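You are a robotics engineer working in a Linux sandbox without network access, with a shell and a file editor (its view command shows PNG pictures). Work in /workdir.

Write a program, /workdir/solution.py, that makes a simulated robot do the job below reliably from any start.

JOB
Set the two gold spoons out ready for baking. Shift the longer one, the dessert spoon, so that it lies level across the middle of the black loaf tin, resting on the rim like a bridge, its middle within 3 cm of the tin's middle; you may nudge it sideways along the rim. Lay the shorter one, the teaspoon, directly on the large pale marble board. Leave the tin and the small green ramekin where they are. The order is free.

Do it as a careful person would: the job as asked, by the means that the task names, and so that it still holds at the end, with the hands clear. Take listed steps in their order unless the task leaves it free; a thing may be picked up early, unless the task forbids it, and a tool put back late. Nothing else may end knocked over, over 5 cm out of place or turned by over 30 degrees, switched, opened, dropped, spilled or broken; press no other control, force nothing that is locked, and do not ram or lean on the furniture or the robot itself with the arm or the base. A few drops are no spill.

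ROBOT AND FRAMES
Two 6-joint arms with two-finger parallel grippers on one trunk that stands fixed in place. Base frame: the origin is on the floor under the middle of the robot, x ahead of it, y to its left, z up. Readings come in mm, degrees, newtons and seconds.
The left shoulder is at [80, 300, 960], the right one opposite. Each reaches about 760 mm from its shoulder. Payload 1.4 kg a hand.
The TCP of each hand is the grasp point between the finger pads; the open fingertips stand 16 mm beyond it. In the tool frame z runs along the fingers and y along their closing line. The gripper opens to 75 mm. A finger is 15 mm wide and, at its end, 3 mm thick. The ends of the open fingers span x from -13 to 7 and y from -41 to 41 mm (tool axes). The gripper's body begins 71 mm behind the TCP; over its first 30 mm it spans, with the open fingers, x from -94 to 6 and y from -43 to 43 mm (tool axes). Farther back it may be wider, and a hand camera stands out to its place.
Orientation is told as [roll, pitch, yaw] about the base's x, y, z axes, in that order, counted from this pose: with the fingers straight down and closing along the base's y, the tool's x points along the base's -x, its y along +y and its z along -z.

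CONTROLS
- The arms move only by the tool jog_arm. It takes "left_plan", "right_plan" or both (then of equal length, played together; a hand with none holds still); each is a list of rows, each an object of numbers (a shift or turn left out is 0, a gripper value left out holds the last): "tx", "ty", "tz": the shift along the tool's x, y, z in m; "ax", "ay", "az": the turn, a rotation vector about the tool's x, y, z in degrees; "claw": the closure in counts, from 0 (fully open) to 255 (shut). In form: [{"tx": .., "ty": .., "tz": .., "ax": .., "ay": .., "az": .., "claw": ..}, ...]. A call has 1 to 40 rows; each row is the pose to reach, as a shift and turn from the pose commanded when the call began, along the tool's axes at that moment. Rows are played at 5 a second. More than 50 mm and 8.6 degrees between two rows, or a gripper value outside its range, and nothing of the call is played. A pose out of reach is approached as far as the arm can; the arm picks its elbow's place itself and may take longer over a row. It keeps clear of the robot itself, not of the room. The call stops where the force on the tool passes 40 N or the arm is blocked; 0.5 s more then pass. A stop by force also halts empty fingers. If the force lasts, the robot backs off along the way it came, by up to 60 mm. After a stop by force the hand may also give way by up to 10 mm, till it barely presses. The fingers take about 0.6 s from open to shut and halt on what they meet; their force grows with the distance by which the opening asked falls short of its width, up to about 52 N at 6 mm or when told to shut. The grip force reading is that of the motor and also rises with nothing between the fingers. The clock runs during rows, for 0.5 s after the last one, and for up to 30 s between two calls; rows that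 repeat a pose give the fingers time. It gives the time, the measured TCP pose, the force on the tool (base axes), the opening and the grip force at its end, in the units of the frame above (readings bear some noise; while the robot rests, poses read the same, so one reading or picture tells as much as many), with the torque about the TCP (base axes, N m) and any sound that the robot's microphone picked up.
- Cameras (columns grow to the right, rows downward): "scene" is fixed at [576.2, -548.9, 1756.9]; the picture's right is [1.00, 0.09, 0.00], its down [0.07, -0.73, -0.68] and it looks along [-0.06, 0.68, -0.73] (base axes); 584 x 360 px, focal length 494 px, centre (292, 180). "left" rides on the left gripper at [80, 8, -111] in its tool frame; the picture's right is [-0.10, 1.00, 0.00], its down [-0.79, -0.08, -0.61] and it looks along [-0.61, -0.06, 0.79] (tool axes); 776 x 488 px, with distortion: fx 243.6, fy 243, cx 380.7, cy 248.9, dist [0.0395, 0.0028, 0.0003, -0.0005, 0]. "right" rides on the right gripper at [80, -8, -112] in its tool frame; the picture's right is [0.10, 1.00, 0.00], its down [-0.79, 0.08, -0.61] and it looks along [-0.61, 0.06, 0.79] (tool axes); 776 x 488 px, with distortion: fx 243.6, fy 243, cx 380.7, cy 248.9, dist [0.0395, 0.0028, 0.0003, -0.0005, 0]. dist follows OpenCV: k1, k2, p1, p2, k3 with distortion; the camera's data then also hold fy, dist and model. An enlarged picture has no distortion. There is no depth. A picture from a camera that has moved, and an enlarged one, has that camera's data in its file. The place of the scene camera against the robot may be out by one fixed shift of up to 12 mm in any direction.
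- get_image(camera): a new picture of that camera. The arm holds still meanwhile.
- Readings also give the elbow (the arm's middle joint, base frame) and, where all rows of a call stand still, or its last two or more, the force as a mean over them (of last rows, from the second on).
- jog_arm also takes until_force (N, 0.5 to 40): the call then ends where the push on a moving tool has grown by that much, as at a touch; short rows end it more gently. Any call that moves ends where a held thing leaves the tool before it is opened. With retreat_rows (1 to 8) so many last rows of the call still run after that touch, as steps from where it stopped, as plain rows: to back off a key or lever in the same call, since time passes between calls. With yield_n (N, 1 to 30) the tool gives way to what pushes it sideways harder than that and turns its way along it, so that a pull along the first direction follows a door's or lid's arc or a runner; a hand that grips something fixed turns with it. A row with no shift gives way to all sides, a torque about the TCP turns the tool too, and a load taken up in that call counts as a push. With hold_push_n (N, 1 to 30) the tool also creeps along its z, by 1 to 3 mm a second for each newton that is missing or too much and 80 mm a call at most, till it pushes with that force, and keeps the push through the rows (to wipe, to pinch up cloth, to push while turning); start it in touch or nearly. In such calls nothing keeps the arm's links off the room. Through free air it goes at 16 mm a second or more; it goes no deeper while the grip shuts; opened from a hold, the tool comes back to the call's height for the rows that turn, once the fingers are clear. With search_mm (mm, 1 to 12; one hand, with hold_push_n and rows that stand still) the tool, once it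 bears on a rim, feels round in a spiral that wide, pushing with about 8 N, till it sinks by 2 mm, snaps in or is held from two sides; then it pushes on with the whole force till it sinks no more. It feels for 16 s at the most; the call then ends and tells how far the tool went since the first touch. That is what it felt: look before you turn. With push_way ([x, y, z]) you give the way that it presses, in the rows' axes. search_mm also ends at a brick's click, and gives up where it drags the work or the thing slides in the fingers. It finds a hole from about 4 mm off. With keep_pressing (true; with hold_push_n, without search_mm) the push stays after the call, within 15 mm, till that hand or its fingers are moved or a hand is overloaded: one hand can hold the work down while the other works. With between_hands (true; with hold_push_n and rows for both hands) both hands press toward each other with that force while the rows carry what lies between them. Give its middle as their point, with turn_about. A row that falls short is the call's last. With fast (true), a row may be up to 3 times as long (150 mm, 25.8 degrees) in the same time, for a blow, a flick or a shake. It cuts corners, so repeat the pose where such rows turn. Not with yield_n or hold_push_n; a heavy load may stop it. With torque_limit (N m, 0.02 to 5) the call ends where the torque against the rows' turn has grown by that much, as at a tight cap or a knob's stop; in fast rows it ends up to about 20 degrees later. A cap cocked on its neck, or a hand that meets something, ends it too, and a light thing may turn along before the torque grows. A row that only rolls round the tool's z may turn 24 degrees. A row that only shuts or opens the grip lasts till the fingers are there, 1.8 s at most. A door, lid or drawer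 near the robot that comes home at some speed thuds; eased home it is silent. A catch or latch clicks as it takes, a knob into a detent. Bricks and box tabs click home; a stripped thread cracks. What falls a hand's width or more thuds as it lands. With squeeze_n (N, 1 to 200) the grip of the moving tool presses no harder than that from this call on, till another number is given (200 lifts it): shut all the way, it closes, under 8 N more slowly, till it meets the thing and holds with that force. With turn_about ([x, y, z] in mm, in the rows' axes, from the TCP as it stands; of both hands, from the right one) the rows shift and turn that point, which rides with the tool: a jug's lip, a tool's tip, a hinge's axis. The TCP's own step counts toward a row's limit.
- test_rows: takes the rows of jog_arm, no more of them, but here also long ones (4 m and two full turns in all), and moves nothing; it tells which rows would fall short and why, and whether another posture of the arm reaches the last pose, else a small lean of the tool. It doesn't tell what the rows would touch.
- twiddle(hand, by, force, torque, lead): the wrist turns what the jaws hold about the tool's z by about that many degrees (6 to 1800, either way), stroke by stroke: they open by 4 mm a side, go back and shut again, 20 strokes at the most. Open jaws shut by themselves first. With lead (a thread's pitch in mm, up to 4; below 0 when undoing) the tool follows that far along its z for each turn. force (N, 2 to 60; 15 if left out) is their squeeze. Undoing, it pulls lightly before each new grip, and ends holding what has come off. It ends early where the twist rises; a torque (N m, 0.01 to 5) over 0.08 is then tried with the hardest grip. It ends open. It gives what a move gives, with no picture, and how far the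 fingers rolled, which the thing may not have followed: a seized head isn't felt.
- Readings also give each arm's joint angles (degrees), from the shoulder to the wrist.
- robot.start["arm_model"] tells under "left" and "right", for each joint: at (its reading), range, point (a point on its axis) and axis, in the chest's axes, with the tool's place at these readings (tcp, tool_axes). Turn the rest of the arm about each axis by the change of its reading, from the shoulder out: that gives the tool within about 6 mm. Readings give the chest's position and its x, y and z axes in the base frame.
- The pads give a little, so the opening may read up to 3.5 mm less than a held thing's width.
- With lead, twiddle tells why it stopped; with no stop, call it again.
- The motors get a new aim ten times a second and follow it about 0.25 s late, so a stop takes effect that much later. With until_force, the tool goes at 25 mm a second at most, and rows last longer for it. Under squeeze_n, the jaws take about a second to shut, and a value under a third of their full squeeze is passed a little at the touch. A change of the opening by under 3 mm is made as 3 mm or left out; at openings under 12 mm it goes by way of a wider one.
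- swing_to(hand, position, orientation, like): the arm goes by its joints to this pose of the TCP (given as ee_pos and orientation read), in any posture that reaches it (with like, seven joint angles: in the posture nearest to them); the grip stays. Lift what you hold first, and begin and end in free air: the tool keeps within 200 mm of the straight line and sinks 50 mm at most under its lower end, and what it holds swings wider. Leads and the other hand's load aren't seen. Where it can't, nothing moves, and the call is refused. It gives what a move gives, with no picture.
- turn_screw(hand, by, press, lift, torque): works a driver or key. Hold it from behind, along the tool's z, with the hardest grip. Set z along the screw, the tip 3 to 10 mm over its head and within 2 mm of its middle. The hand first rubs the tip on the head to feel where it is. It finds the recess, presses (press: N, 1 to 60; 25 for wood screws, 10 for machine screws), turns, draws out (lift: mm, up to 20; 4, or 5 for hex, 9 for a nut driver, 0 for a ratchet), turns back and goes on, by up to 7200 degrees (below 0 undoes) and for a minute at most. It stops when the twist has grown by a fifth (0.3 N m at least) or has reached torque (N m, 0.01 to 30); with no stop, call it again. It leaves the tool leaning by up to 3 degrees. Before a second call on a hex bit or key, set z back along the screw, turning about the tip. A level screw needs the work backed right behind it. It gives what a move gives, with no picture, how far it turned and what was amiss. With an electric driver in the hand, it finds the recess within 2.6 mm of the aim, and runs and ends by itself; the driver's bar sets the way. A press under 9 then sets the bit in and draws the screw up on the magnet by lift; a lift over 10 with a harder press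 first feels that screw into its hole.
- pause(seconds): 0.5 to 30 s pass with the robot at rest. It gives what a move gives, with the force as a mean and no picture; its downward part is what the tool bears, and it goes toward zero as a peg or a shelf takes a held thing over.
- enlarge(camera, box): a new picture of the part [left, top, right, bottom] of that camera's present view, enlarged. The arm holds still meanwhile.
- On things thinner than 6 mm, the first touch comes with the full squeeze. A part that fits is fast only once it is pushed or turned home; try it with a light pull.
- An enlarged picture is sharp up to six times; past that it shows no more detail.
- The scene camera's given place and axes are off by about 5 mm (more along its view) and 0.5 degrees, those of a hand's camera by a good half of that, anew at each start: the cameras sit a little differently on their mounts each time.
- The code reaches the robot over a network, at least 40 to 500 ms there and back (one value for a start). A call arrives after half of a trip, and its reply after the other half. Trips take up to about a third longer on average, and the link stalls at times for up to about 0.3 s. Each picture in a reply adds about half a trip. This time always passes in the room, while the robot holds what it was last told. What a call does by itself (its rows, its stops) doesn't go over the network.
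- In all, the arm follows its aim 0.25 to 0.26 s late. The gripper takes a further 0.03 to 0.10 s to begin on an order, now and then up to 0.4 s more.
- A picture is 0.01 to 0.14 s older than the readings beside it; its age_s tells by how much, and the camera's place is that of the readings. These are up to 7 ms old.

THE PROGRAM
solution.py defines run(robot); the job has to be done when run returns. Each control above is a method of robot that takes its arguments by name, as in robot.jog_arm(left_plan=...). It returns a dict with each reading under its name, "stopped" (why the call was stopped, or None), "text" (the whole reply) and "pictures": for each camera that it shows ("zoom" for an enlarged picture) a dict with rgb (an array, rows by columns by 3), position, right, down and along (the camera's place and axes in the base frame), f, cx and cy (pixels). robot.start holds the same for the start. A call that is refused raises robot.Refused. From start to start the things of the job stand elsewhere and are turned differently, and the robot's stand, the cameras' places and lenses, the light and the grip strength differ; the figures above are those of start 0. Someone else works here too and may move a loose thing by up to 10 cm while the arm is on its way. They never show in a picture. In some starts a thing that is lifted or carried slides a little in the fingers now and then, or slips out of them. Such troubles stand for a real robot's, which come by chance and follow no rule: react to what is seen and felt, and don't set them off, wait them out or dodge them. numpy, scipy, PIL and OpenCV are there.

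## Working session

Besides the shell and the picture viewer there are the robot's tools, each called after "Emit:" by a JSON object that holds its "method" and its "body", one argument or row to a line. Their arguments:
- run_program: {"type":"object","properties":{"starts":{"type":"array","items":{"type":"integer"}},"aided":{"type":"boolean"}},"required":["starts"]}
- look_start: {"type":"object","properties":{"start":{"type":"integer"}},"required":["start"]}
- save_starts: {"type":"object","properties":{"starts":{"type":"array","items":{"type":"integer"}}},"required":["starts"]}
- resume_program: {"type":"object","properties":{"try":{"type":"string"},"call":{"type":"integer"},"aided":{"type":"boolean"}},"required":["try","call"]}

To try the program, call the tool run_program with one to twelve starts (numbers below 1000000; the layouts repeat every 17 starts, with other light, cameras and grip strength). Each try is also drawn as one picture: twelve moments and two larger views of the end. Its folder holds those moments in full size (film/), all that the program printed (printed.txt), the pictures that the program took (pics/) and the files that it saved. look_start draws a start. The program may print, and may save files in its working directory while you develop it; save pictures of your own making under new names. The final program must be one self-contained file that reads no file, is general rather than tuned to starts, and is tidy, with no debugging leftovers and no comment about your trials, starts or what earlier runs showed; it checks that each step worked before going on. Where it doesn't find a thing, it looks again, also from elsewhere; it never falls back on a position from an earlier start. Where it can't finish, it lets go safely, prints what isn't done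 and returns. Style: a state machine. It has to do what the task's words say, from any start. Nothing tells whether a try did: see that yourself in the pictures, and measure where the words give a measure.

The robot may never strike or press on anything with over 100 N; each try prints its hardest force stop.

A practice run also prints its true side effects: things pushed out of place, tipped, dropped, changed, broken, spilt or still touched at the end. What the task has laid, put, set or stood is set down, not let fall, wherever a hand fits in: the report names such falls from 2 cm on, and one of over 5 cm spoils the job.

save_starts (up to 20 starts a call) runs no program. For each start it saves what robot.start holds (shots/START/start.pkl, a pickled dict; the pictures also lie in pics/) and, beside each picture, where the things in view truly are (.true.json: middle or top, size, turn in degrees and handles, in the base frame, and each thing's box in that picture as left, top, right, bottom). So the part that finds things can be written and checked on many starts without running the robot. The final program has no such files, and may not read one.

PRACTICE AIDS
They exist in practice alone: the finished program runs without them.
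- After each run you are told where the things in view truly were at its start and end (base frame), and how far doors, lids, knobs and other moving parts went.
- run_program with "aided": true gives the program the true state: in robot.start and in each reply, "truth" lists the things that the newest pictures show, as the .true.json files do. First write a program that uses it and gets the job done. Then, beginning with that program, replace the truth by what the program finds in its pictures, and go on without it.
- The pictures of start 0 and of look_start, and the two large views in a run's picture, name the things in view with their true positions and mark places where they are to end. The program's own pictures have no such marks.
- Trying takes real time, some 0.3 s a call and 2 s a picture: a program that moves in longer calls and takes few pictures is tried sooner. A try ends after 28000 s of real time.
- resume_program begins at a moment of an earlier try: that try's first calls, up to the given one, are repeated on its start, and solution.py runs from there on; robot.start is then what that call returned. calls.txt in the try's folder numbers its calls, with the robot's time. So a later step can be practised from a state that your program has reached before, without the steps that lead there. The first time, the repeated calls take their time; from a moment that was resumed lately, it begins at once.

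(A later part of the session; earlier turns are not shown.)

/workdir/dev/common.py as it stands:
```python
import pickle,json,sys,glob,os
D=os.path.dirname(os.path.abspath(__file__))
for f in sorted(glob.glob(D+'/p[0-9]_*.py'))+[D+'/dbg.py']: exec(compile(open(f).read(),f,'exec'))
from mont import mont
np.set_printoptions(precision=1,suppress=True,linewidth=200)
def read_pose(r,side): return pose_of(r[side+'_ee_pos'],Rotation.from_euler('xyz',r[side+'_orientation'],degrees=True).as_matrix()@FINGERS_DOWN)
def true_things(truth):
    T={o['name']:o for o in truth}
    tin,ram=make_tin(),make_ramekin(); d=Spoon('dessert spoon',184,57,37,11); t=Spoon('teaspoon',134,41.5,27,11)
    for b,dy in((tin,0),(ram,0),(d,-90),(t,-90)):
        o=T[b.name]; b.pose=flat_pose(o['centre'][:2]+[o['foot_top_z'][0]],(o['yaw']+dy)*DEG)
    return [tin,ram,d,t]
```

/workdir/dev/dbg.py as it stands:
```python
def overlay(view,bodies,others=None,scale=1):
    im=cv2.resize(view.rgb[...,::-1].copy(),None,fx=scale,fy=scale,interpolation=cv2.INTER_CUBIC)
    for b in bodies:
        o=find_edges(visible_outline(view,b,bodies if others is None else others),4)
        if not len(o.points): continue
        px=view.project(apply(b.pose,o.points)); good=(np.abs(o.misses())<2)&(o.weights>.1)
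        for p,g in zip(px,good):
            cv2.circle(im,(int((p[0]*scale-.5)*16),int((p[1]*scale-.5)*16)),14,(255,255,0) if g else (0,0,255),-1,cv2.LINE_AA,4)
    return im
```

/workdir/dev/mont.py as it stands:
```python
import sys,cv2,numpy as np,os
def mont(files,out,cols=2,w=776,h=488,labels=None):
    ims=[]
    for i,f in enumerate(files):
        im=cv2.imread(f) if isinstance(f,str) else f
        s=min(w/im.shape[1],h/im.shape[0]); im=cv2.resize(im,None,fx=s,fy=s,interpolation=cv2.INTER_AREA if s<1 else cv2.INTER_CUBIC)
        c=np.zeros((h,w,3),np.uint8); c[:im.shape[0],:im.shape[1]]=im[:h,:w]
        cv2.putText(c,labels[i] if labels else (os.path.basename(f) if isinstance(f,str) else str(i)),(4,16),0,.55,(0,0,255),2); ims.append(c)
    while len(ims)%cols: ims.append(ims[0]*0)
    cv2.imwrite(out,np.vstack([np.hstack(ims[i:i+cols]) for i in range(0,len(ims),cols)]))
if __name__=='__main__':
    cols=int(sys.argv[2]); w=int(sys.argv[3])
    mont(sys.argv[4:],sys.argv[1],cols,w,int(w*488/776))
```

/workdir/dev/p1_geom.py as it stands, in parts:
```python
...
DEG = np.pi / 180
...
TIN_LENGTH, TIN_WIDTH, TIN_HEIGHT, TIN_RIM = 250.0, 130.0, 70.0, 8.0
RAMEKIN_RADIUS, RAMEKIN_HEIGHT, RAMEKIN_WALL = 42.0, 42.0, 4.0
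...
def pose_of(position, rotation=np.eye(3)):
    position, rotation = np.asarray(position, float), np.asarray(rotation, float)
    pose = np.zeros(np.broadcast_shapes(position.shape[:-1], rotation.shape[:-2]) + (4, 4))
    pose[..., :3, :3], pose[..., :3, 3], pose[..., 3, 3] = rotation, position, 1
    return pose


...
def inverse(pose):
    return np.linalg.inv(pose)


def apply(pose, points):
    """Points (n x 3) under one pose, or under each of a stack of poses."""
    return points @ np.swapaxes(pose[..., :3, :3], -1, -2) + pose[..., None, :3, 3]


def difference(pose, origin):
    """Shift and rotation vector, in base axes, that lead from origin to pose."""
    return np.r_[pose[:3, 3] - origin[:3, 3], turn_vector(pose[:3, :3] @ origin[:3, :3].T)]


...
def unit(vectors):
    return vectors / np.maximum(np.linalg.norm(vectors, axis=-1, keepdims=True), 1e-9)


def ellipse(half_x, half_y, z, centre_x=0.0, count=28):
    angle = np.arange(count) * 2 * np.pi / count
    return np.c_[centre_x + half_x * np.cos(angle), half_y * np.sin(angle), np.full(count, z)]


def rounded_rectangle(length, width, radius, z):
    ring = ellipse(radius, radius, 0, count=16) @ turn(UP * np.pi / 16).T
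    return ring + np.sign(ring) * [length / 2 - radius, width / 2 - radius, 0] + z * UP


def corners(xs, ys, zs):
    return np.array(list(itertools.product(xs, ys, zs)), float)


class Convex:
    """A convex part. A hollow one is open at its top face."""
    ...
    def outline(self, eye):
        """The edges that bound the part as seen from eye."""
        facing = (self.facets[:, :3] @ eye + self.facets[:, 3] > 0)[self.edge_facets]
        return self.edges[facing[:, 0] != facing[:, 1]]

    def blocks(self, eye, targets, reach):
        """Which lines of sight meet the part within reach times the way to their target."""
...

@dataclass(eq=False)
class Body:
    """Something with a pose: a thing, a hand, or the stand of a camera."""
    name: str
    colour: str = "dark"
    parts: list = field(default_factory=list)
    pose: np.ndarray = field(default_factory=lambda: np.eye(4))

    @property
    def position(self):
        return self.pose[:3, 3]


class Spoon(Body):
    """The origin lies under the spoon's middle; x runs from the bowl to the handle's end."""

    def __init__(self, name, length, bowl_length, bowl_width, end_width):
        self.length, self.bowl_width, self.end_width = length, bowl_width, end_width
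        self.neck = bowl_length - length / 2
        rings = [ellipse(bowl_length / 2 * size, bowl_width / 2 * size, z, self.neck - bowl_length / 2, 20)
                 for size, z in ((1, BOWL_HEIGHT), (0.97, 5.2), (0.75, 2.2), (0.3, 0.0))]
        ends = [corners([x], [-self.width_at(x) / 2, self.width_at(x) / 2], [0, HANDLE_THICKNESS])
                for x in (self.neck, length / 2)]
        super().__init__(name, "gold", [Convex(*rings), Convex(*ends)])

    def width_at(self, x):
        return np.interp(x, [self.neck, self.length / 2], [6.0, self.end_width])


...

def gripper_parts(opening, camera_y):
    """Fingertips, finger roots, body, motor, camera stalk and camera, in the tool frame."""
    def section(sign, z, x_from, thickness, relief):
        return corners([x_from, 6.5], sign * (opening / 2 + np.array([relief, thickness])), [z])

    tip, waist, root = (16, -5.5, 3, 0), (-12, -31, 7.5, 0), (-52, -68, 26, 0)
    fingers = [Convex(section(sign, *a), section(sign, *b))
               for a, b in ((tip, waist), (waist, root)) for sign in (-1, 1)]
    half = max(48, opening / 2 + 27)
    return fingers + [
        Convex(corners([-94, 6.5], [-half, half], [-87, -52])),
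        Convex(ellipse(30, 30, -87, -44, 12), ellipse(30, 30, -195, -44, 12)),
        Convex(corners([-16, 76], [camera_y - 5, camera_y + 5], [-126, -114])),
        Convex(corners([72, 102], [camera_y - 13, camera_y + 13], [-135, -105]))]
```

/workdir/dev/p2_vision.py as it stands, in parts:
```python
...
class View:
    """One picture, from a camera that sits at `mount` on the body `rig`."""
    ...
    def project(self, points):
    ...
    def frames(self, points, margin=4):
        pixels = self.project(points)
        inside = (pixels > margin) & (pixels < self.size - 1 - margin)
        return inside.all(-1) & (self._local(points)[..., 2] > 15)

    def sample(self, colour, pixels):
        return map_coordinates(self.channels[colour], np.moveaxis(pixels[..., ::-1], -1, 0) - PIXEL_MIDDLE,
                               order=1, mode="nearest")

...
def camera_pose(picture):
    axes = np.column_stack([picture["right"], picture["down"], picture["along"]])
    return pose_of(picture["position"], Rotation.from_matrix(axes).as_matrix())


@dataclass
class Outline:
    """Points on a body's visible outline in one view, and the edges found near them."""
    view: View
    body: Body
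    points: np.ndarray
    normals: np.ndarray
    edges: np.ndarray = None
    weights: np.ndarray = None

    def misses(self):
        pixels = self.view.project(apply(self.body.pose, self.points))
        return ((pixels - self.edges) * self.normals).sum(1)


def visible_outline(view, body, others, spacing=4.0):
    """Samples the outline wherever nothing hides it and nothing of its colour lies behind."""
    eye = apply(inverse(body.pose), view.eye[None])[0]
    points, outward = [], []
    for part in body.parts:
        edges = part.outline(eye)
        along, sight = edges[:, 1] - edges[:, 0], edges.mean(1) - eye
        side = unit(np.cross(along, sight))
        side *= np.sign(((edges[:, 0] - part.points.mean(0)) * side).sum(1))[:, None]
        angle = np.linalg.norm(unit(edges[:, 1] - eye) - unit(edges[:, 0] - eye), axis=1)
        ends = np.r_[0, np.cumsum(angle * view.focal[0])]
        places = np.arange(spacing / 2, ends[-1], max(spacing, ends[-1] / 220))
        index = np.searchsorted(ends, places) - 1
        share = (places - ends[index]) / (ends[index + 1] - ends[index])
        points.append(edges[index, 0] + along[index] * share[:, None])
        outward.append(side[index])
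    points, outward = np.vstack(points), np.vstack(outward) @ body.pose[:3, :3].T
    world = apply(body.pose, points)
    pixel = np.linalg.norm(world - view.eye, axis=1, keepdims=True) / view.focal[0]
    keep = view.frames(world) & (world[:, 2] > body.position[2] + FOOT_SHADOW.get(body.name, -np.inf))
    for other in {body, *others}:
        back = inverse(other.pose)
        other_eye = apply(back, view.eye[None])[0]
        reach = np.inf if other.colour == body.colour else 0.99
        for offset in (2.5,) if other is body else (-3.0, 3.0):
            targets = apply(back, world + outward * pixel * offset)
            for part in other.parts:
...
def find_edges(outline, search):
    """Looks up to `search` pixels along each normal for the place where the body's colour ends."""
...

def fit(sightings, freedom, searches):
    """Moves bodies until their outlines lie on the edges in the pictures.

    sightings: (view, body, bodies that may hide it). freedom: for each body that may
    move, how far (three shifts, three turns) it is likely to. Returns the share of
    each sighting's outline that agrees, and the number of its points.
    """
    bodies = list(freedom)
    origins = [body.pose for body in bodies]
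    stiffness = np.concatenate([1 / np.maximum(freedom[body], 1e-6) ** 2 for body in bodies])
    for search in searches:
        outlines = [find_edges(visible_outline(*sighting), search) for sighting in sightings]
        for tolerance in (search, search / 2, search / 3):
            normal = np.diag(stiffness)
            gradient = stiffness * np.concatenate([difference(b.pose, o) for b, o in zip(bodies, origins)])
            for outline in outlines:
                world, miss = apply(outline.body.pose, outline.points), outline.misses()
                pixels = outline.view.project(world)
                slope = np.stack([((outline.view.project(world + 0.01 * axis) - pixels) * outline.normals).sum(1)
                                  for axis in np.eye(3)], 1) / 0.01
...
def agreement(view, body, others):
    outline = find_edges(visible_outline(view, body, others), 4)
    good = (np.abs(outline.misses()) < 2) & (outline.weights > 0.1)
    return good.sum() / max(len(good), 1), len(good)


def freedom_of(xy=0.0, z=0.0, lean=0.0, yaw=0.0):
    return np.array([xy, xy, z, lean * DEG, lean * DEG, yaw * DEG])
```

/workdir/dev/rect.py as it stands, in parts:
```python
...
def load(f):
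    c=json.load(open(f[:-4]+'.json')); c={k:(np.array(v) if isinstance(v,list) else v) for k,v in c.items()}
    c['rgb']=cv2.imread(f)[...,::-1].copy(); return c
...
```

View /tmp/a.png

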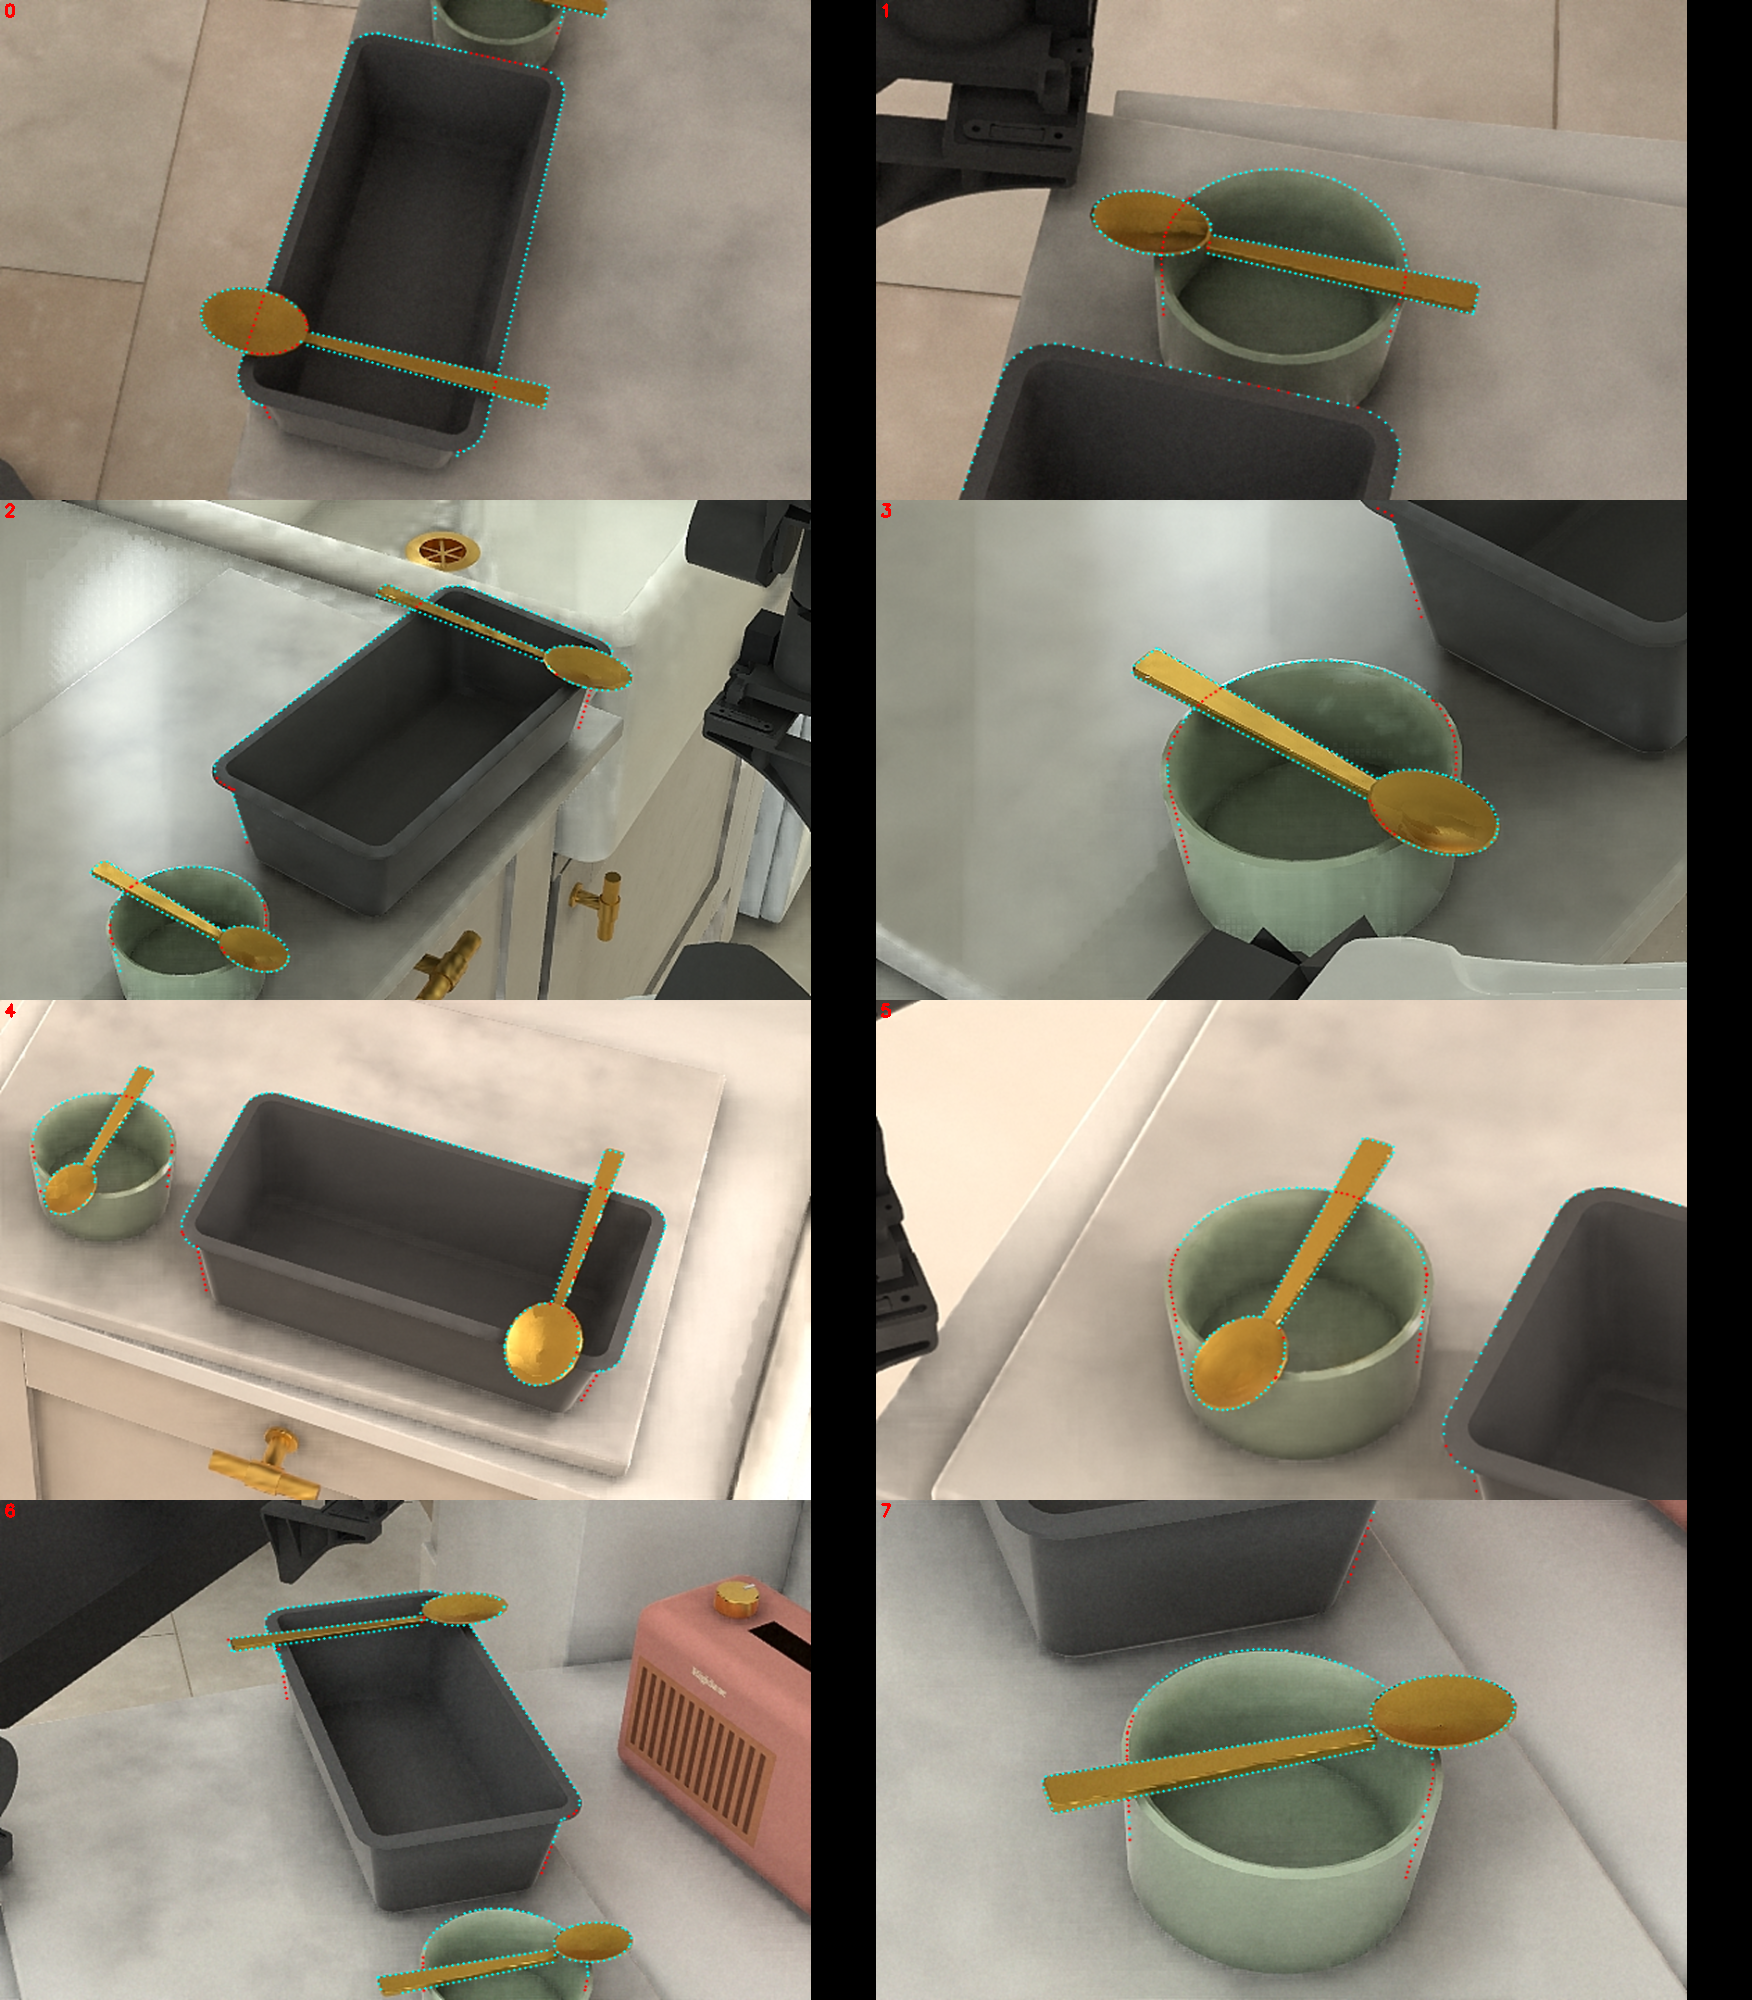

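```bash
cd /workdir/dev; python3 - <<'EOF'
s=open('p1_geom.py').read()
s=s.replace('''    pose: np.ndarray = field(default_factory=lambda: np.eye(4))

    @property
    def position''','''    mouth: Convex = None
    pose: np.ndarray = field(default_factory=lambda: np.eye(4))

    @property
    def position''')
a=s.index('class Spoon(Body)'); b=s.index('def gripper_parts')
s=s[:a]+'''S=dict(tl=250,tw=130,tr=18,tf=3,il=234,iw=114,ir=10,wl=238,ww=118,bl=214,bw=94,wr=13,rr=43,rh=41,rb=40,ri=39,ht=3,neck=6,bh=7,b1=.97,b2=.75,b3=.3,
 dl=184,dbl=57,dbw=37,de=11,sl=134,sbl=41.5,sbw=27,se=11,
 ftx=6.5,ftz=16,ft=3,fwz=-12,fwt=7.5,frz=-52,frt=26,fwx=-31,frx=-68,fr0=0,fr1=0,fr2=0,ftx2=-5.5,fx1=6.5,fx2=6.5)
class Spoon(Body):
    """The origin lies under the spoon's middle; x runs from the bowl to the handle's end."""

    def __init__(self, name, length, bowl_length, bowl_width, end_width):
        self.length, self.bowl_width, self.end_width = length, bowl_width, end_width
        self.neck = bowl_length - length / 2
        rings = [ellipse(bowl_length / 2 * size, bowl_width / 2 * size, z, self.neck - bowl_length / 2, 20)
                 for size, z in ((1, S['bh']), (S['b1'], 5.2), (S['b2'], 2.2), (S['b3'], 0.0))]
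        ends = [corners([x], [-self.width_at(x) / 2, self.width_at(x) / 2], [0, S['ht']])
                for x in (self.neck, length / 2)]
        super().__init__(name, "gold", [Convex(*rings), Convex(*ends)])

    def width_at(self, x):
        return np.interp(x, [self.neck, self.length / 2], [S['neck'], self.end_width])


def make_tin():
    """The origin lies under the tin's middle; x runs along it."""
    rim = [rounded_rectangle(S['tl'], S['tw'], S['tr'], z) for z in (TIN_HEIGHT, TIN_HEIGHT - S['tf'])]
    wall = [rounded_rectangle(S['wl'], S['ww'], S['wr'], TIN_HEIGHT), rounded_rectangle(S['bl'], S['bw'], S['wr'], 3)]
    mouth = [rounded_rectangle(S['il'], S['iw'], S['ir'], z) for z in (TIN_HEIGHT + 0.1, TIN_HEIGHT + 0.2)]
    return Body("loaf tin", "dark", [Convex(*rim, hollow=True), Convex(*wall, hollow=True)], Convex(*mouth))


def make_ramekin():
    rings = [ellipse(radius, radius, z) for radius, z in ((S['rr']-1, RAMEKIN_HEIGHT),(S['rr'],S['rh']), (S['rb'], 3))]
    mouth = [ellipse(S['ri'], S['ri'], z) for z in (RAMEKIN_HEIGHT + 0.1, RAMEKIN_HEIGHT + 0.2)]
    return Body("ramekin", "green", [Convex(*rings, hollow=True)], Convex(*mouth))


'''+s[b:]
s=s.replace('''    def section(sign, z, x_from, thickness, relief):
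        return corners([x_from, 6.5], sign * (opening / 2 + np.array([relief, thickness])), [z])

    tip, waist, root = (16, -5.5, 3, 0), (-12, -31, 7.5, 0), (-52, -68, 26, 0)''','''    def section(sign, z, x_from, x_to, thickness, relief):
        return corners([x_from, x_to], sign * (opening / 2 + np.array([relief, thickness])), [z])

    tip, waist, root = (S['ftz'], S['ftx2'],S['ftx'], S['ft'], S['fr0']), (S['fwz'], S['fwx'],S['fx1'], S['fwt'], S['fr1']), (S['frz'], S['frx'],S['fx2'], S['frt'], S['fr2'])''')
open('p1_geom.py','w').write(s)

s=open('p2_vision.py').read()
a=s.index('@dataclass\nclass Outline'); b=s.index('def fit(')
s=s[:a]+'''class Outline:
    """Points on a body's visible outline in one view, and the edges found near them."""

    def __init__(self, view, body, others, search):
        self.view, self.body = view, body
        found = [self._match(*self._visible(body.parts, others, body.colour), body.colour, search)]
        if body.mouth is not None:
            found.append(self._match(*self._visible([body.mouth], others, None), "dark", search))
        self.points, self.normals, self.edges, self.weights = map(np.concatenate, zip(*found))

    def _visible(self, parts, others, colour):
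        """Samples the parts' outline wherever nothing hides it and no such colour lies behind it."""
        view, body = self.view, self.body
        eye = apply(inverse(body.pose), view.eye[None])[0]
        points, outward = [], []
        for part in parts:
            edges = part.outline(eye)
            along = edges[:, 1] - edges[:, 0]
            side = unit(np.cross(along, edges[:, 0] - eye))
            side *= np.sign(((edges[:, 0] - part.points.mean(0)) * side).sum(1))[:, None]
            angles = np.linalg.norm(unit(edges[:, 1] - eye) - unit(edges[:, 0] - eye), axis=1)
            ends = np.r_[0, np.cumsum(angles * view.focal[0])]
            places = np.arange(2, ends[-1], max(4, ends[-1] / 220))
            index = np.searchsorted(ends, places) - 1
            share = (places - ends[index]) / (ends[index + 1] - ends[index])
            points.append(edges[index, 0] + along[index] * share[:, None])
            outward.append(side[index])
        points, outward = np.vstack(points), np.vstack(outward) @ body.pose[:3, :3].T
        world = apply(body.pose, points)
        pixel = np.linalg.norm(world - view.eye, axis=1, keepdims=True) / view.focal[0]
        keep = view.frames(world)
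        if body.mouth is not None:
            keep &= points[:, 2] > 10  # The foot is lost in its shadow.
        for other in {body, *others} - ({body} if colour is None else set()):
            back = inverse(other.pose)
            other_eye = apply(back, view.eye[None])[0]
            reach = np.inf if other.colour == colour else 0.999
            for offset in (2.5,) if other is body else (-3.0, 3.0):
                targets = apply(back, world + outward * pixel * offset)
                for part in other.parts:
                    keep[keep] = ~part.blocks(other_eye, targets[keep], reach)
        world, outward = world[keep], outward[keep]
        pixels = view.project(world)
        tangents = view.project(world + 0.05 * unit(np.cross(outward, world - view.eye))) - pixels
        normals = unit(tangents[:, ::-1] * [1, -1])
        normals *= np.sign(((view.project(world + 0.05 * outward) - pixels) * normals).sum(1))[:, None]
        return points[keep], pixels, normals

    def _match(self, points, pixels, normals, colour, search):
        """Looks up to `search` pixels along each normal for the place where the colour ends."""
        offsets = np.arange(-search - 4, search + 4.1, 0.5)
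        lines = pixels[:, None] + offsets[:, None] * normals[:, None]
        tangents = normals[:, None, ::-1] * [1, -1]
        profile = np.mean([self.view.sample(colour, lines + side * tangents) for side in (-1.5, 0, 1.5)], 0)
        drop = -7 * gaussian_filter1d(profile, 2.0, axis=1, order=1, mode="nearest")
        peaks = (drop >= np.roll(drop, 1, 1)) & (drop >= np.roll(drop, -1, 1))
        nearness = np.exp(-0.5 * (offsets / search) ** 2) * (np.abs(offsets) <= search)
        best = np.clip((drop * peaks * nearness).argmax(1), 1, len(offsets) - 2)
        before, peak, after = (drop[np.arange(len(best)), best + k] for k in (-1, 0, 1))
        curvature = np.minimum(before - 2 * peak + after, -1e-6)
        offset = offsets[best] + np.clip(0.25 * (before - after) / curvature, -0.5, 0.5)
        weights = np.clip((peak - 0.08) / 0.3, 0, 1) * (np.abs(offset) <= search)
        return points, normals, pixels + offset[:, None] * normals, weights

    def misses(self):
        pixels = self.view.project(apply(self.body.pose, self.points))
        return ((pixels - self.edges) * self.normals).sum(1)

    def agreeing(self):
        return (np.abs(self.misses()) < 2) & (self.weights > 0.05)


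'''+s[b:]
s=s.replace("[find_edges(visible_outline(*sighting), search) for sighting in sightings]","[Outline(*sighting, search) for sighting in sightings]")
s=s.replace('''    outline = find_edges(visible_outline(view, body, others), 4)
    good = (np.abs(outline.misses()) < 2) & (outline.weights > 0.1)
''','''    good = Outline(view, body, others, 4).agreeing()
''')
open('p2_vision.py','w').write(s)
s=open('dbg.py').read()
s=s.replace("find_edges(visible_outline(view,b,bodies if others is None else others),4)","Outline(view,b,bodies if others is None else others,4)").replace("(np.abs(o.misses())<2)&(o.weights>.1)","o.agreeing()")
open('dbg.py','w').write(s)
s=open('common.py').read()
s=s.replace("Spoon('dessert spoon',184,57,37,11)","Spoon('dessert spoon',S['dl'],S['dbl'],S['dbw'],S['de'])").replace("Spoon('teaspoon',134,41.5,27,11)","Spoon('teaspoon',S['sl'],S['sbl'],S['sbw'],S['se'])")
open('common.py','w').write(s)
EOF
cat > fing.py <<'EOF'
from common import *
# finger shape from the start pictures
data=[]
for s in range(17):
    d=pickle.load(open(f'../shots/{s}/start.pkl','rb'))
    for h in('left','right'):
        hp=read_pose(d,h); mount=inverse(hp)@camera_pose(d['pictures'][h])
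        rig=Body('cam',pose=mount.copy()); v=View(d['pictures'][h],rig,np.eye(4)); data.append((v,mount,d[h+'_grip_width'],h))
def bodies(w):
    P=gripper_parts(w,0); return Body('fingers','dark',P[:4]),Body('palm','dark',P[4:6])
def refit(first=False):
    D=[]
    for v,m,w,h in data:
        f,p=bodies(w); v.rig.pose=m.copy()
        a=fit([(v,f,[p])],{v.rig:freedom_of(3,3,.3,.3)},(12,8,5,3,3)); D.append(np.r_[difference(v.rig.pose,m)*[1,1,1,57,57,57],a[0][0]*100])
    return np.array(D)
def cost():
    c=0;n=0; f,p=bodies(75.)
    for v,m,w,h in data[::2]+data[1::6]:
        o=Outline(v,f,[p],4); c+=np.sum(np.where(o.weights>.05,np.minimum(o.misses()**2,4),4));n+=len(o.weights)
    return c/n
if __name__=='__main__':
  for it in range(4):
    D=refit();print('left',D[::2].mean(0),D[::2].std(0),'right',D[1::2].mean(0),D[1::2].std(0),cost())
    for k in 'ftx ft fwz fwt frz frt fwx frx fr0 fr1 fr2 ftx2 fx1 fx2'.split():
        b=S[k];st=2 if k in('fwz','frz','fwx','frx') else .4
        cs=[]
        for dlt in(-st,0,st): S[k]=b+dlt; cs.append(cost())
        S[k]=round(b+st*(np.argmin(cs)-1),2)
    print({k:v for k,v in S.items() if k[0]=='f'})
  D=refit();print(D[::2].mean(0),D[::2].std(0),D[1::2].mean(0),D[1::2].std(0),cost())
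  f,p=bodies(75.)
  mont([overlay(v,[f],[p],scale=2)[380:780,360:1200] for v,*_ in data[:6]],'/tmp/a.png',2,840,400)
EOF
time python3 fing.py
```

```text
left [-1.3  0.1  2.6 -0.  -0.  -0.  91.2] [2.  1.4 1.4 0.  0.  0.  2.8] right [-0.   0.5  3.   0.  -0.  -0.  91.4] [2.3 1.4 1.9 0.1 0.  0.  3.7] 0.8262770812450319
{'ftx': np.float64(6.1), 'ftz': 16, 'ft': np.float64(3.0), 'fwz': np.int64(-12), 'fwt': np.float64(7.9), 'frz': np.int64(-54), 'frt': np.float64(26.0), 'fwx': np.int64(-29), 'frx': np.int64(-66), 'fr0': np.float64(0.0), 'fr1': np.float64(0.4), 'fr2': np.float64(0.4), 'ftx2': np.float64(-5.9), 'fx1': np.float64(6.9), 'fx2': np.float64(6.1)}
left [-1.2  0.1  1.8  0.   0.  -0.  99.4] [2.  1.4 1.4 0.1 0.  0.  0.7] right [ 0.1  0.4  2.2 -0.   0.1  0.  99. ] [2.3 1.4 2.  0.1 0.  0.1 1.2] 0.30758619033237466
{'ftx': np.float64(6.1), 'ftz': 16, 'ft': np.float64(2.6), 'fwz': np.int64(-12), 'fwt': np.float64(7.9), 'frz': np.int64(-54), 'frt': np.float64(26.0), 'fwx': np.int64(-27), 'frx': np.int64(-64), 'fr0': np.float64(0.0), 'fr1': np.float64(0.4), 'fr2': np.float64(0.4), 'ftx2': np.float64(-5.5), 'fx1': np.float64(6.9), 'fx2': np.float64(6.1)}
left [-1.   0.1  1.3  0.   0.  -0.  98. ] [2.  1.4 1.4 0.1 0.  0.  0.6] right [ 0.3  0.4  1.7 -0.   0.   0.  98. ] [2.3 1.4 2.1 0.1 0.  0.1 1. ] 0.2803982157039584
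{'ftx': np.float64(6.5), 'ftz': 16, 'ft': np.float64(2.6), 'fwz': np.int64(-12), 'fwt': np.float64(7.9), 'frz': np.int64(-54), 'frt': np.float64(26.0), 'fwx': np.int64(-27), 'frx': np.int64(-62), 'fr0': np.float64(0.0), 'fr1': np.float64(0.4), 'fr2': np.float64(0.8), 'ftx2': np.float64(-5.1), 'fx1': np.float64(6.9), 'fx2': np.float64(6.1)}
left [-1.   0.1  1.2  0.   0.  -0.  98.1] [2.  1.4 1.5 0.1 0.  0.  0.5] right [ 0.4  0.4  1.6 -0.   0.   0.  98.3] [2.3 1.4 2.1 0.1 0.  0.1 1. ] 0.24324617985313043
{'ftx': np.float64(6.5), 'ftz': 16, 'ft': np.float64(2.6), 'fwz': np.int64(-12), 'fwt': np.float64(7.9), 'frz': np.int64(-54), 'frt': np.float64(26.0), 'fwx': np.int64(-27), 'frx': np.int64(-60), 'fr0': np.float64(0.0), 'fr1': np.float64(0.4), 'fr2': np.float64(1.2), 'ftx2': np.float64(-4.7), 'fx1': np.float64(6.9), 'fx2': np.float64(6.1)}
[-0.9  0.1  1.1  0.   0.  -0.  98.2] [2.  1.4 1.5 0.1 0.  0.  0.7] [ 0.4  0.4  1.4 -0.   0.   0.  98.5] [2.3 1.4 2.2 0.1 0.  0.1 0.9] 0.2283727444946273
real	0m25.139s
user	0m24.261s
sys	0m0.364s
```

View /tmp/a.png

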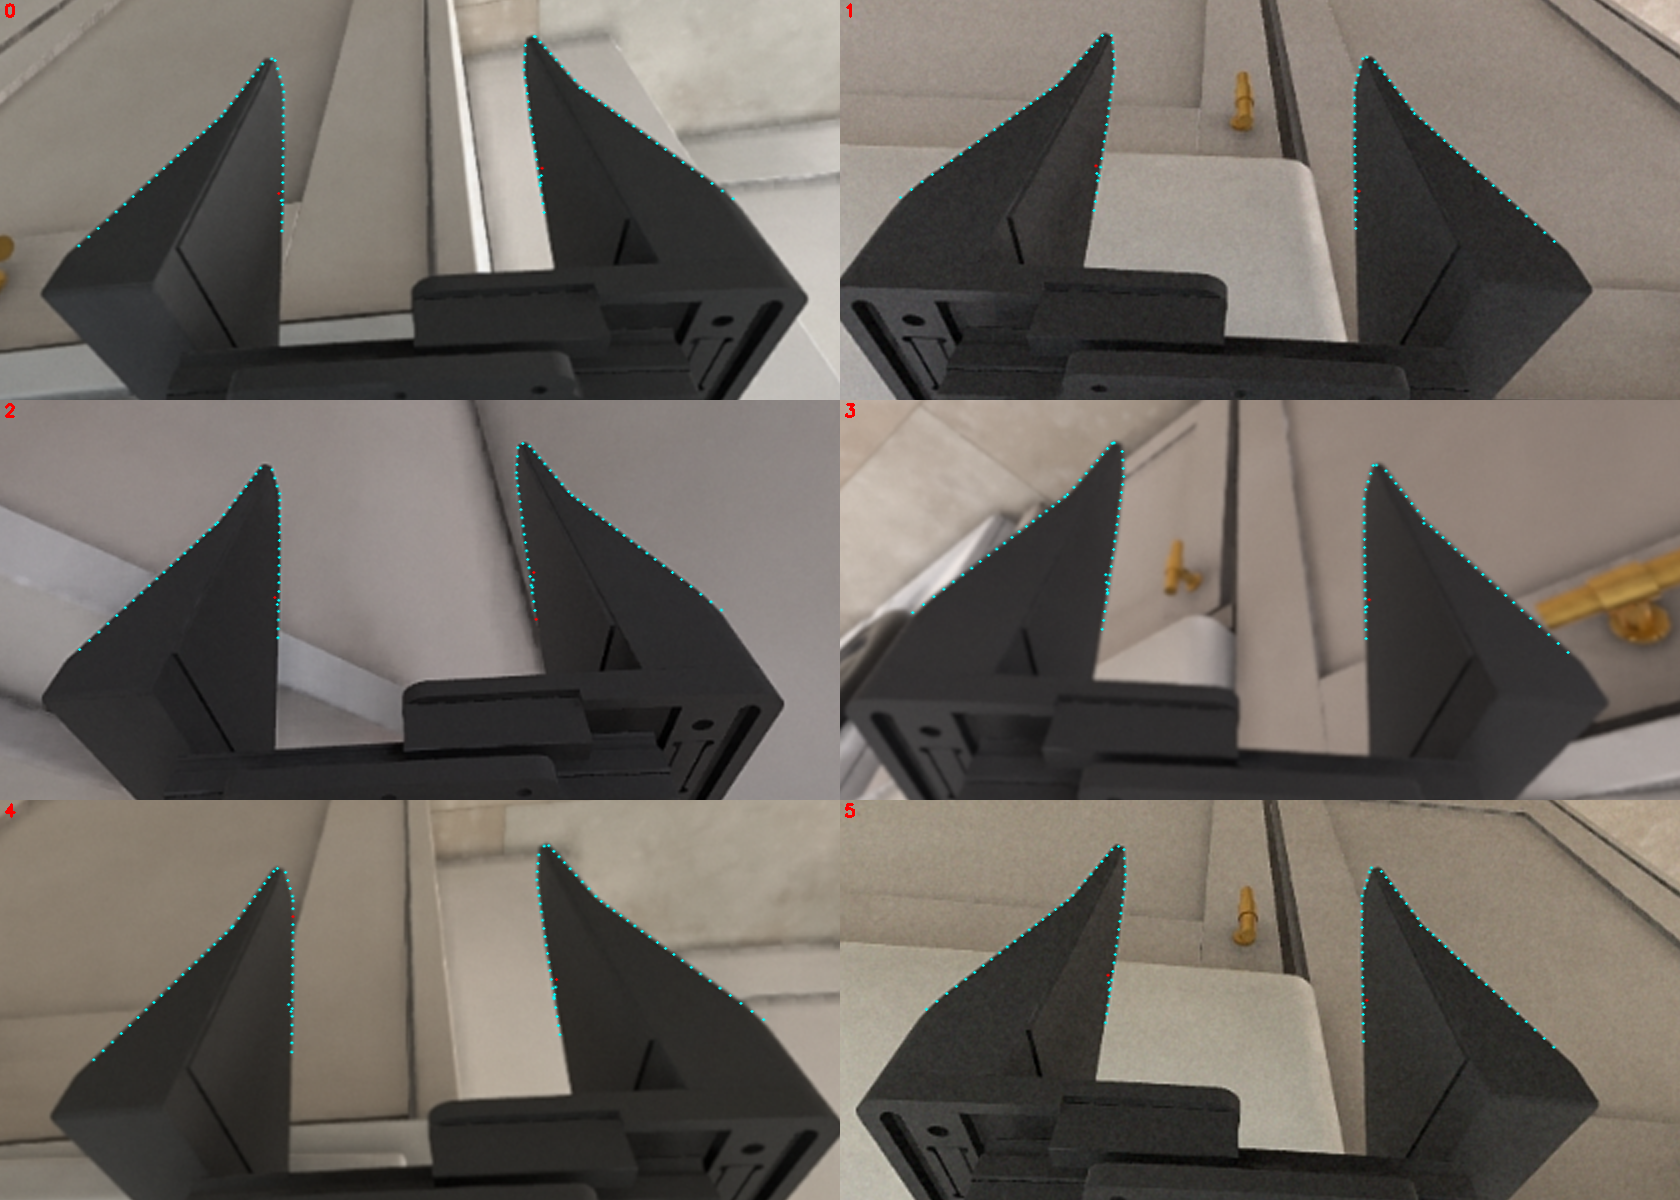

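```bash
cd /workdir/dev; python3 - <<'EOF'
s=open('p1_geom.py').read()
a=s.index(" ftx=6.5"); b=s.index("\n",a)
s=s[:a]+" ftx=6.5,ftz=16,ft=2.6,fwz=-12,fwt=7.9,frz=-54,frt=26,fwx=-27,frx=-60,fr0=0,fr1=.4,fr2=1.2,ftx2=-5,fx1=6.9,fx2=6.1)"+s[b:]
open('p1_geom.py','w').write(s)
EOF
cat > reg.py <<'EOF'
from common import *
def calib(d,h):
    hp=read_pose(d,h); mount=inverse(hp)@camera_pose(d['pictures'][h])
    rig=Body('cam',pose=mount.copy()); v=View(d['pictures'][h],rig,np.eye(4))
    P=gripper_parts(d[h+'_grip_width'],0)
    fit([(v,Body('fingers','dark',P[:4]),[Body('palm','dark',P[4:6])])],{rig:freedom_of(3,3,.3,.3)},(12,8,5,3,3))
    return rig.pose
def load(s):
    L=pickle.load(open(f'../runs/005_start{s}/log.pkl','rb')); st=L[0][1]
    rig=Body('stand',pose=pose_of(true_things(st['truth'])[0].position))
    vs=[View(r['pictures']['zoom'],rig,inverse(rig.pose)@camera_pose(r['pictures']['zoom'])) for t,r in L if t=='zoom']
    M={h:calib(st,h) for h in('left','right')}; hv=[]
    for t,r in L:
        if t=='jog': last=r
        if t=='img':
            h=list(r['pictures'])[0]; w=last[h+'_grip_width']
            hand=Body(h,'dark',gripper_parts(w,0)[:6],pose=read_pose(last,h))
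            v=View(r['pictures'][h],hand,M[h]); v.read=hand.pose.copy(); v.q=last[h+'_joint angles']; hv.append(v)
    return st,vs,hv
def scene_fit(st,vs):
    things=true_things(st['truth']); rig=vs[0].rig
    fit([(vs[0],b,things) for b in things],{rig:freedom_of(10,10,.5,.5)},(24,16,10,6,4))
    fr={rig:freedom_of(10,10,.5,.5)}; fr.update({b:freedom_of(1,0,0,.5) for b in things})
    fit([(v,b,things) for v in vs[1:] for b in things],fr,(8,5,3,3))
    return things
if __name__=='__main__':
  ims=[]
  for s in (2,3,5,8,9,10,11,12,15,16):
    st,vs,hv=load(s); things=scene_fit(st,vs); print('start',s)
    for i,v in enumerate(hv):
        if i%6==0: continue
        a=fit([(v,b,things+[v.rig]) for b in things],{v.rig:freedom_of(10,10,4,4)},(40,30,22,16,10,6,4,3))
        e=difference(v.rig.pose,v.read)
        print('  ',v.rig.name[0],np.array(v.q)[[0,1,3,4,5,6]].round(),'dp',e[:3],'dr',e[3:]/DEG,[f'{x:.2f}/{n}' for x,n in a])
        if s in(2,3,8,12,16) and i in(1,4,10): ims.append(overlay(v,things,things+[v.rig],1.5)[:420,200:1000])
  mont(ims[:10],'/tmp/a.png',2,800,420)
EOF
time python3 reg.py | cut -c1-150 | awk 'NR<=56'
```

```text
start 2
   l [15. 15. 64. 63. 94.  5.] dp [ 0.   0.  -0.7] dr [-0.   0.7  1.6] ['0.78/183', '0.73/67', '1.00/25', '0.74/43']
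   l [14. 29. 57. 60. 94.  5.] dp [-1.1 -0.8  0.3] dr [-0.   1.5  1.1] ['0.80/167', '0.67/96', '1.00/14', '0.69/62']
   l [14. 40. 44. 63. 93.  5.] dp [-0.1 -1.  -0.7] dr [-0.2  1.5  0.8] ['0.75/155', '0.62/121', '0.60/10', '0.59/83']
   l [14. 40. 47. 61. 93.  5.] dp [-0.5 -0.9 -1.3] dr [-0.2  1.4  0.8] ['0.82/153', '0.56/116', '0.50/10', '0.63/82']
   l [15. 16. 64. 62. 94.  5.] dp [ 0.4  0.5 -0.7] dr [-0.   0.8  1.5] ['0.83/185', '0.82/73', '0.90/21', '0.74/46']
   r [ 36.  27.  37.  86. 116.  38.] dp [ 3.4 -7.6 -7.3] dr [-2.2  3.9  1.4] ['0.75/242', '0.93/27', '0.89/63', '0.89/36']
   r [ 31.  29.  49.  69. 113.  33.] dp [ 1.  -5.6 -7.4] dr [-2.2  3.3  1.6] ['0.87/291', '0.78/18', '0.82/90', '1.00/25']
   r [ 28.  36.  46.  68. 111.  31.] dp [-0.1 -4.9 -7. ] dr [-2.1  2.9  1.5] ['0.76/272', '1.00/1', '0.82/112', '1.00/9']
   r [ 28.  36.  48.  66. 111.  31.] dp [ 0.1 -5.1 -7.6] dr [-2.   3.3  1.6] ['0.87/276', '0.00/0', '0.82/119', '0.00/0']
   r [ 36.  28.  37.  86. 115.  38.] dp [ 2.7 -7.5 -7.4] dr [-2.2  3.7  1.4] ['0.77/246', '0.90/29', '0.89/64', '0.89/37']
start 3
   r [-17.  33.  55.  32.  48. -22.] dp [-0.2 -0.1 -5.7] dr [ 3.   2.4 -0.4] ['0.99/139', '0.75/69', '0.83/18', '0.91/32']
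   r [-12.  42.  57.  16.  50. -17.] dp [ 0.1 -2.3 -6.7] dr [ 2.7  2.8 -0.5] ['0.92/133', '0.76/101', '0.67/12', '0.59/49']
   r [-10.  51.  46.  20.  53. -17.] dp [-1.  -3.3 -6.7] dr [ 2.4  3.3 -0.9] ['0.86/139', '0.98/121', '0.00/0', '0.62/45']
   r [-10.  51.  47.  19.  53. -17.] dp [-1.6 -3.2 -7.7] dr [ 2.3  3.1 -0.9] ['0.59/140', '0.97/116', '0.00/0', '0.62/34']
   r [-16.  35.  54.  31.  48. -21.] dp [-0.4 -0.1 -7.2] dr [ 3.   2.4 -0.7] ['0.99/129', '0.70/71', '0.94/16', '0.68/34']
   r [21. 24. 48. 64. 84. -6.] dp [-0.1 -3.3 -5. ] dr [ 0.1  2.9 -1.3] ['0.81/239', '0.70/27', '0.97/62', '0.93/28']
   r [22. 30. 54. 49. 84. -5.] dp [-0.4 -3.7 -6.1] dr [ 0.1  2.5 -1.4] ['0.84/283', '0.00/0', '0.89/85', '0.44/9']
   r [22. 41. 40. 54. 85. -5.] dp [ 0.3 -4.4 -6.2] dr [ 0.2  2.5 -1.4] ['0.80/296', '0.00/0', '0.94/99', '0.00/0']
   r [22. 42. 44. 52. 85. -5.] dp [ 0.1 -4.2 -6.9] dr [ 0.1  2.3 -1.5] ['0.83/290', '0.00/0', '0.84/104', '0.00/0']
   r [21. 25. 48. 64. 84. -6.] dp [-0.7 -1.  -4.6] dr [ 0.1  2.9 -1. ] ['0.82/245', '0.74/23', '0.98/62', '0.92/26']
start 5
   l [ 6. 13. 67. 62. 92.  4.] dp [-1.8 -1.1 -1.8] dr [ 2.3  0.8 -1.2] ['0.84/179', '0.83/65', '0.96/25', '0.74/43']
   l [ 6. 27. 60. 58. 92.  4.] dp [-1.5 -2.  -1.1] dr [ 2.1  1.3 -2. ] ['0.84/164', '0.70/94', '0.80/15', '0.75/63']
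   l [ 5. 37. 49. 61. 92.  3.] dp [-0.8 -1.7 -1.5] dr [ 1.8  1.3 -2.4] ['0.81/149', '0.61/116', '0.62/13', '0.65/80']
   l [ 5. 37. 51. 60. 92.  3.] dp [-1.1 -1.3 -1.9] dr [ 1.8  1.5 -2.5] ['0.79/151', '0.53/116', '0.58/12', '0.62/81']
   l [ 6. 14. 67. 62. 93.  4.] dp [-1.1 -0.4 -2.4] dr [ 2.2  0.9 -1.4] ['0.84/180', '0.84/69', '0.95/22', '0.80/44']
   r [ 42.  34.  32.  74. 120.  31.] dp [-0.4 -0.5  0.6] dr [0.2 0.1 0.2] ['0.76/248', '0.89/27', '0.90/58', '0.92/36']
   r [ 37.  34.  49.  53. 119.  27.] dp [-2.3  1.6  0.7] dr [ 0.2 -0.2  0.5] ['0.84/289', '0.89/9', '0.79/76', '0.64/11']
   r [ 35.  44.  39.  55. 116.  26.] dp [-2.4  1.7  0.5] dr [ 0.1 -0.4  0.4] ['0.87/305', '0.00/0', '0.72/101', '0.00/0']
   r [ 35.  43.  42.  53. 116.  26.] dp [-2.5  2.1 -0.1] dr [-0.  -0.8  0.3] ['0.96/314', '0.00/0', '0.85/96', '0.00/0']
   r [ 41.  36.  31.  75. 120.  31.] dp [-0.5 -0.3  0.6] dr [0.2 0.1 0.3] ['0.78/249', '0.96/27', '0.90/59', '0.86/36']
start 8
   l [ 29.  26.  50.  66. 103.  16.] dp [-1.1 -2.2  0.7] dr [-2.9 -0.9  1.3] ['0.79/179', '0.91/67', '0.96/24', '1.00/43']
   l [ 27.  32.  54.  52. 103.  14.] dp [-3.2 -3.3  2.5] dr [-3.1 -0.5  0.8] ['0.79/156', '0.79/90', '0.92/12', '0.90/60']
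   l [ 26.  44.  40.  57. 102.  14.] dp [-3.5 -3.8  1.7] dr [-2.9 -0.6  1.1] ['0.83/158', '0.62/120', '1.00/8', '0.91/78']
   l [ 26.  44.  43.  54. 101.  14.] dp [-3.4 -3.8  1.6] dr [-2.8 -0.4  1.1] ['0.87/161', '0.61/122', '1.00/7', '0.84/76']
   l [ 29.  28.  49.  67. 103.  16.] dp [-1.  -1.7  0.6] dr [-2.9 -0.6  1.2] ['0.85/182', '0.86/69', '0.95/22', '0.98/46']
   r [ 21.  12.  61.  73. 107.  24.] dp [ 3.3 -2.6 -3.9] dr [ 3.7  1.  -0.4] ['0.72/246', '0.85/33', '0.95/63', '0.89/38']
   r [ 16.  27.  50.  73. 102.  21.] dp [ 2.2 -0.3 -3.7] dr [ 3.6  0.6 -0.7] ['0.68/281', '0.83/24', '0.91/92', '1.00/31']
   r [ 14.  37.  42.  75. 100.  20.] dp [ 0.7  0.4 -2.3] dr [ 2.9 -1.4 -1.2] ['0.70/276', '0.83/6', '1.00/107', '0.85/13']
   r [ 14.  37.  45.  72. 100.  20.] dp [ 1.   0.1 -1.9] dr [ 3.5 -0.7 -0.9] ['0.72/276', '0.25/4', '0.84/116', '0.64/11']
   r [ 21.  13.  60.  72. 107.  24.] dp [ 2.9 -2.2 -3.7] dr [ 3.6  1.1 -0.5] ['0.71/250', '0.93/28', '0.95/65', '0.97/34']
start 9
   l [ 28.  25.  48.  77. 115.  37.] dp [ 2.8  1.9 -3. ] dr [-1.6 -0.2 -0. ] ['0.79/185', '0.93/71', '0.56/25', '0.78/45']
   l [ 22.  34.  47.  70. 111.  33.] dp [ 0.9 -0.8 -1.6] dr [-1.6 -0.  -0.1] ['0.77/165', '0.71/98', '0.53/15', '0.83/64']
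   l [ 19.  43.  39.  71. 108.  31.] dp [ 1.  -1.3 -1.2] dr [-1.6 -0.   0.2] ['0.76/153', '0.77/119', '0.64/11', '0.77/83']
   l [ 19.  43.  42.  68. 108.  31.] dp [ 0.6 -1.6 -1.6] dr [-1.5  0.   0.3] ['0.76/153', '0.72/119', '0.88/8', '0.78/83']
   l [ 28.  27.  48.  77. 115.  37.] dp [ 2.3  1.7 -3.1] dr [-1.5 -0.  -0. ] ['0.76/183', '0.87/70', '0.52/23', '0.77/48']
   r [19. 25. 50. 58. 92.  2.] dp [ 0.2  0.  -0.9] dr [-0.5  0.9  0.3] ['0.81/246', '0.88/25', '0.81/57', '0.89/36']
   r [19. 31. 54. 43. 92.  2.] dp [ 0.6  1.2 -2.9] dr [-0.   0.5  0.9] ['0.83/291', '0.40/5', '0.85/79', '1.00/10']
   r [18. 43. 40. 48. 92.  2.] dp [ 0.3  1.3 -2.3] dr [-0.1  0.2  1. ] ['0.88/299', '0.00/0', '0.81/99', '0.00/0']
   r [18. 43. 44. 46. 92.  2.] dp [-0.3  1.8 -3.6] dr [-0.2  0.2  0.7] ['0.97/305', '0.00/0', '0.65/98', '0.00/0']
   r [19. 26. 51. 57. 92.  2.] dp [ 0.8 -0.2 -1.7] dr [-0.5  0.9  0.3] ['0.78/255', '0.78/27', '0.80/60', '0.92/37']
start 10
real	0m39.418s
user	0m38.465s
sys	0m0.412s
```

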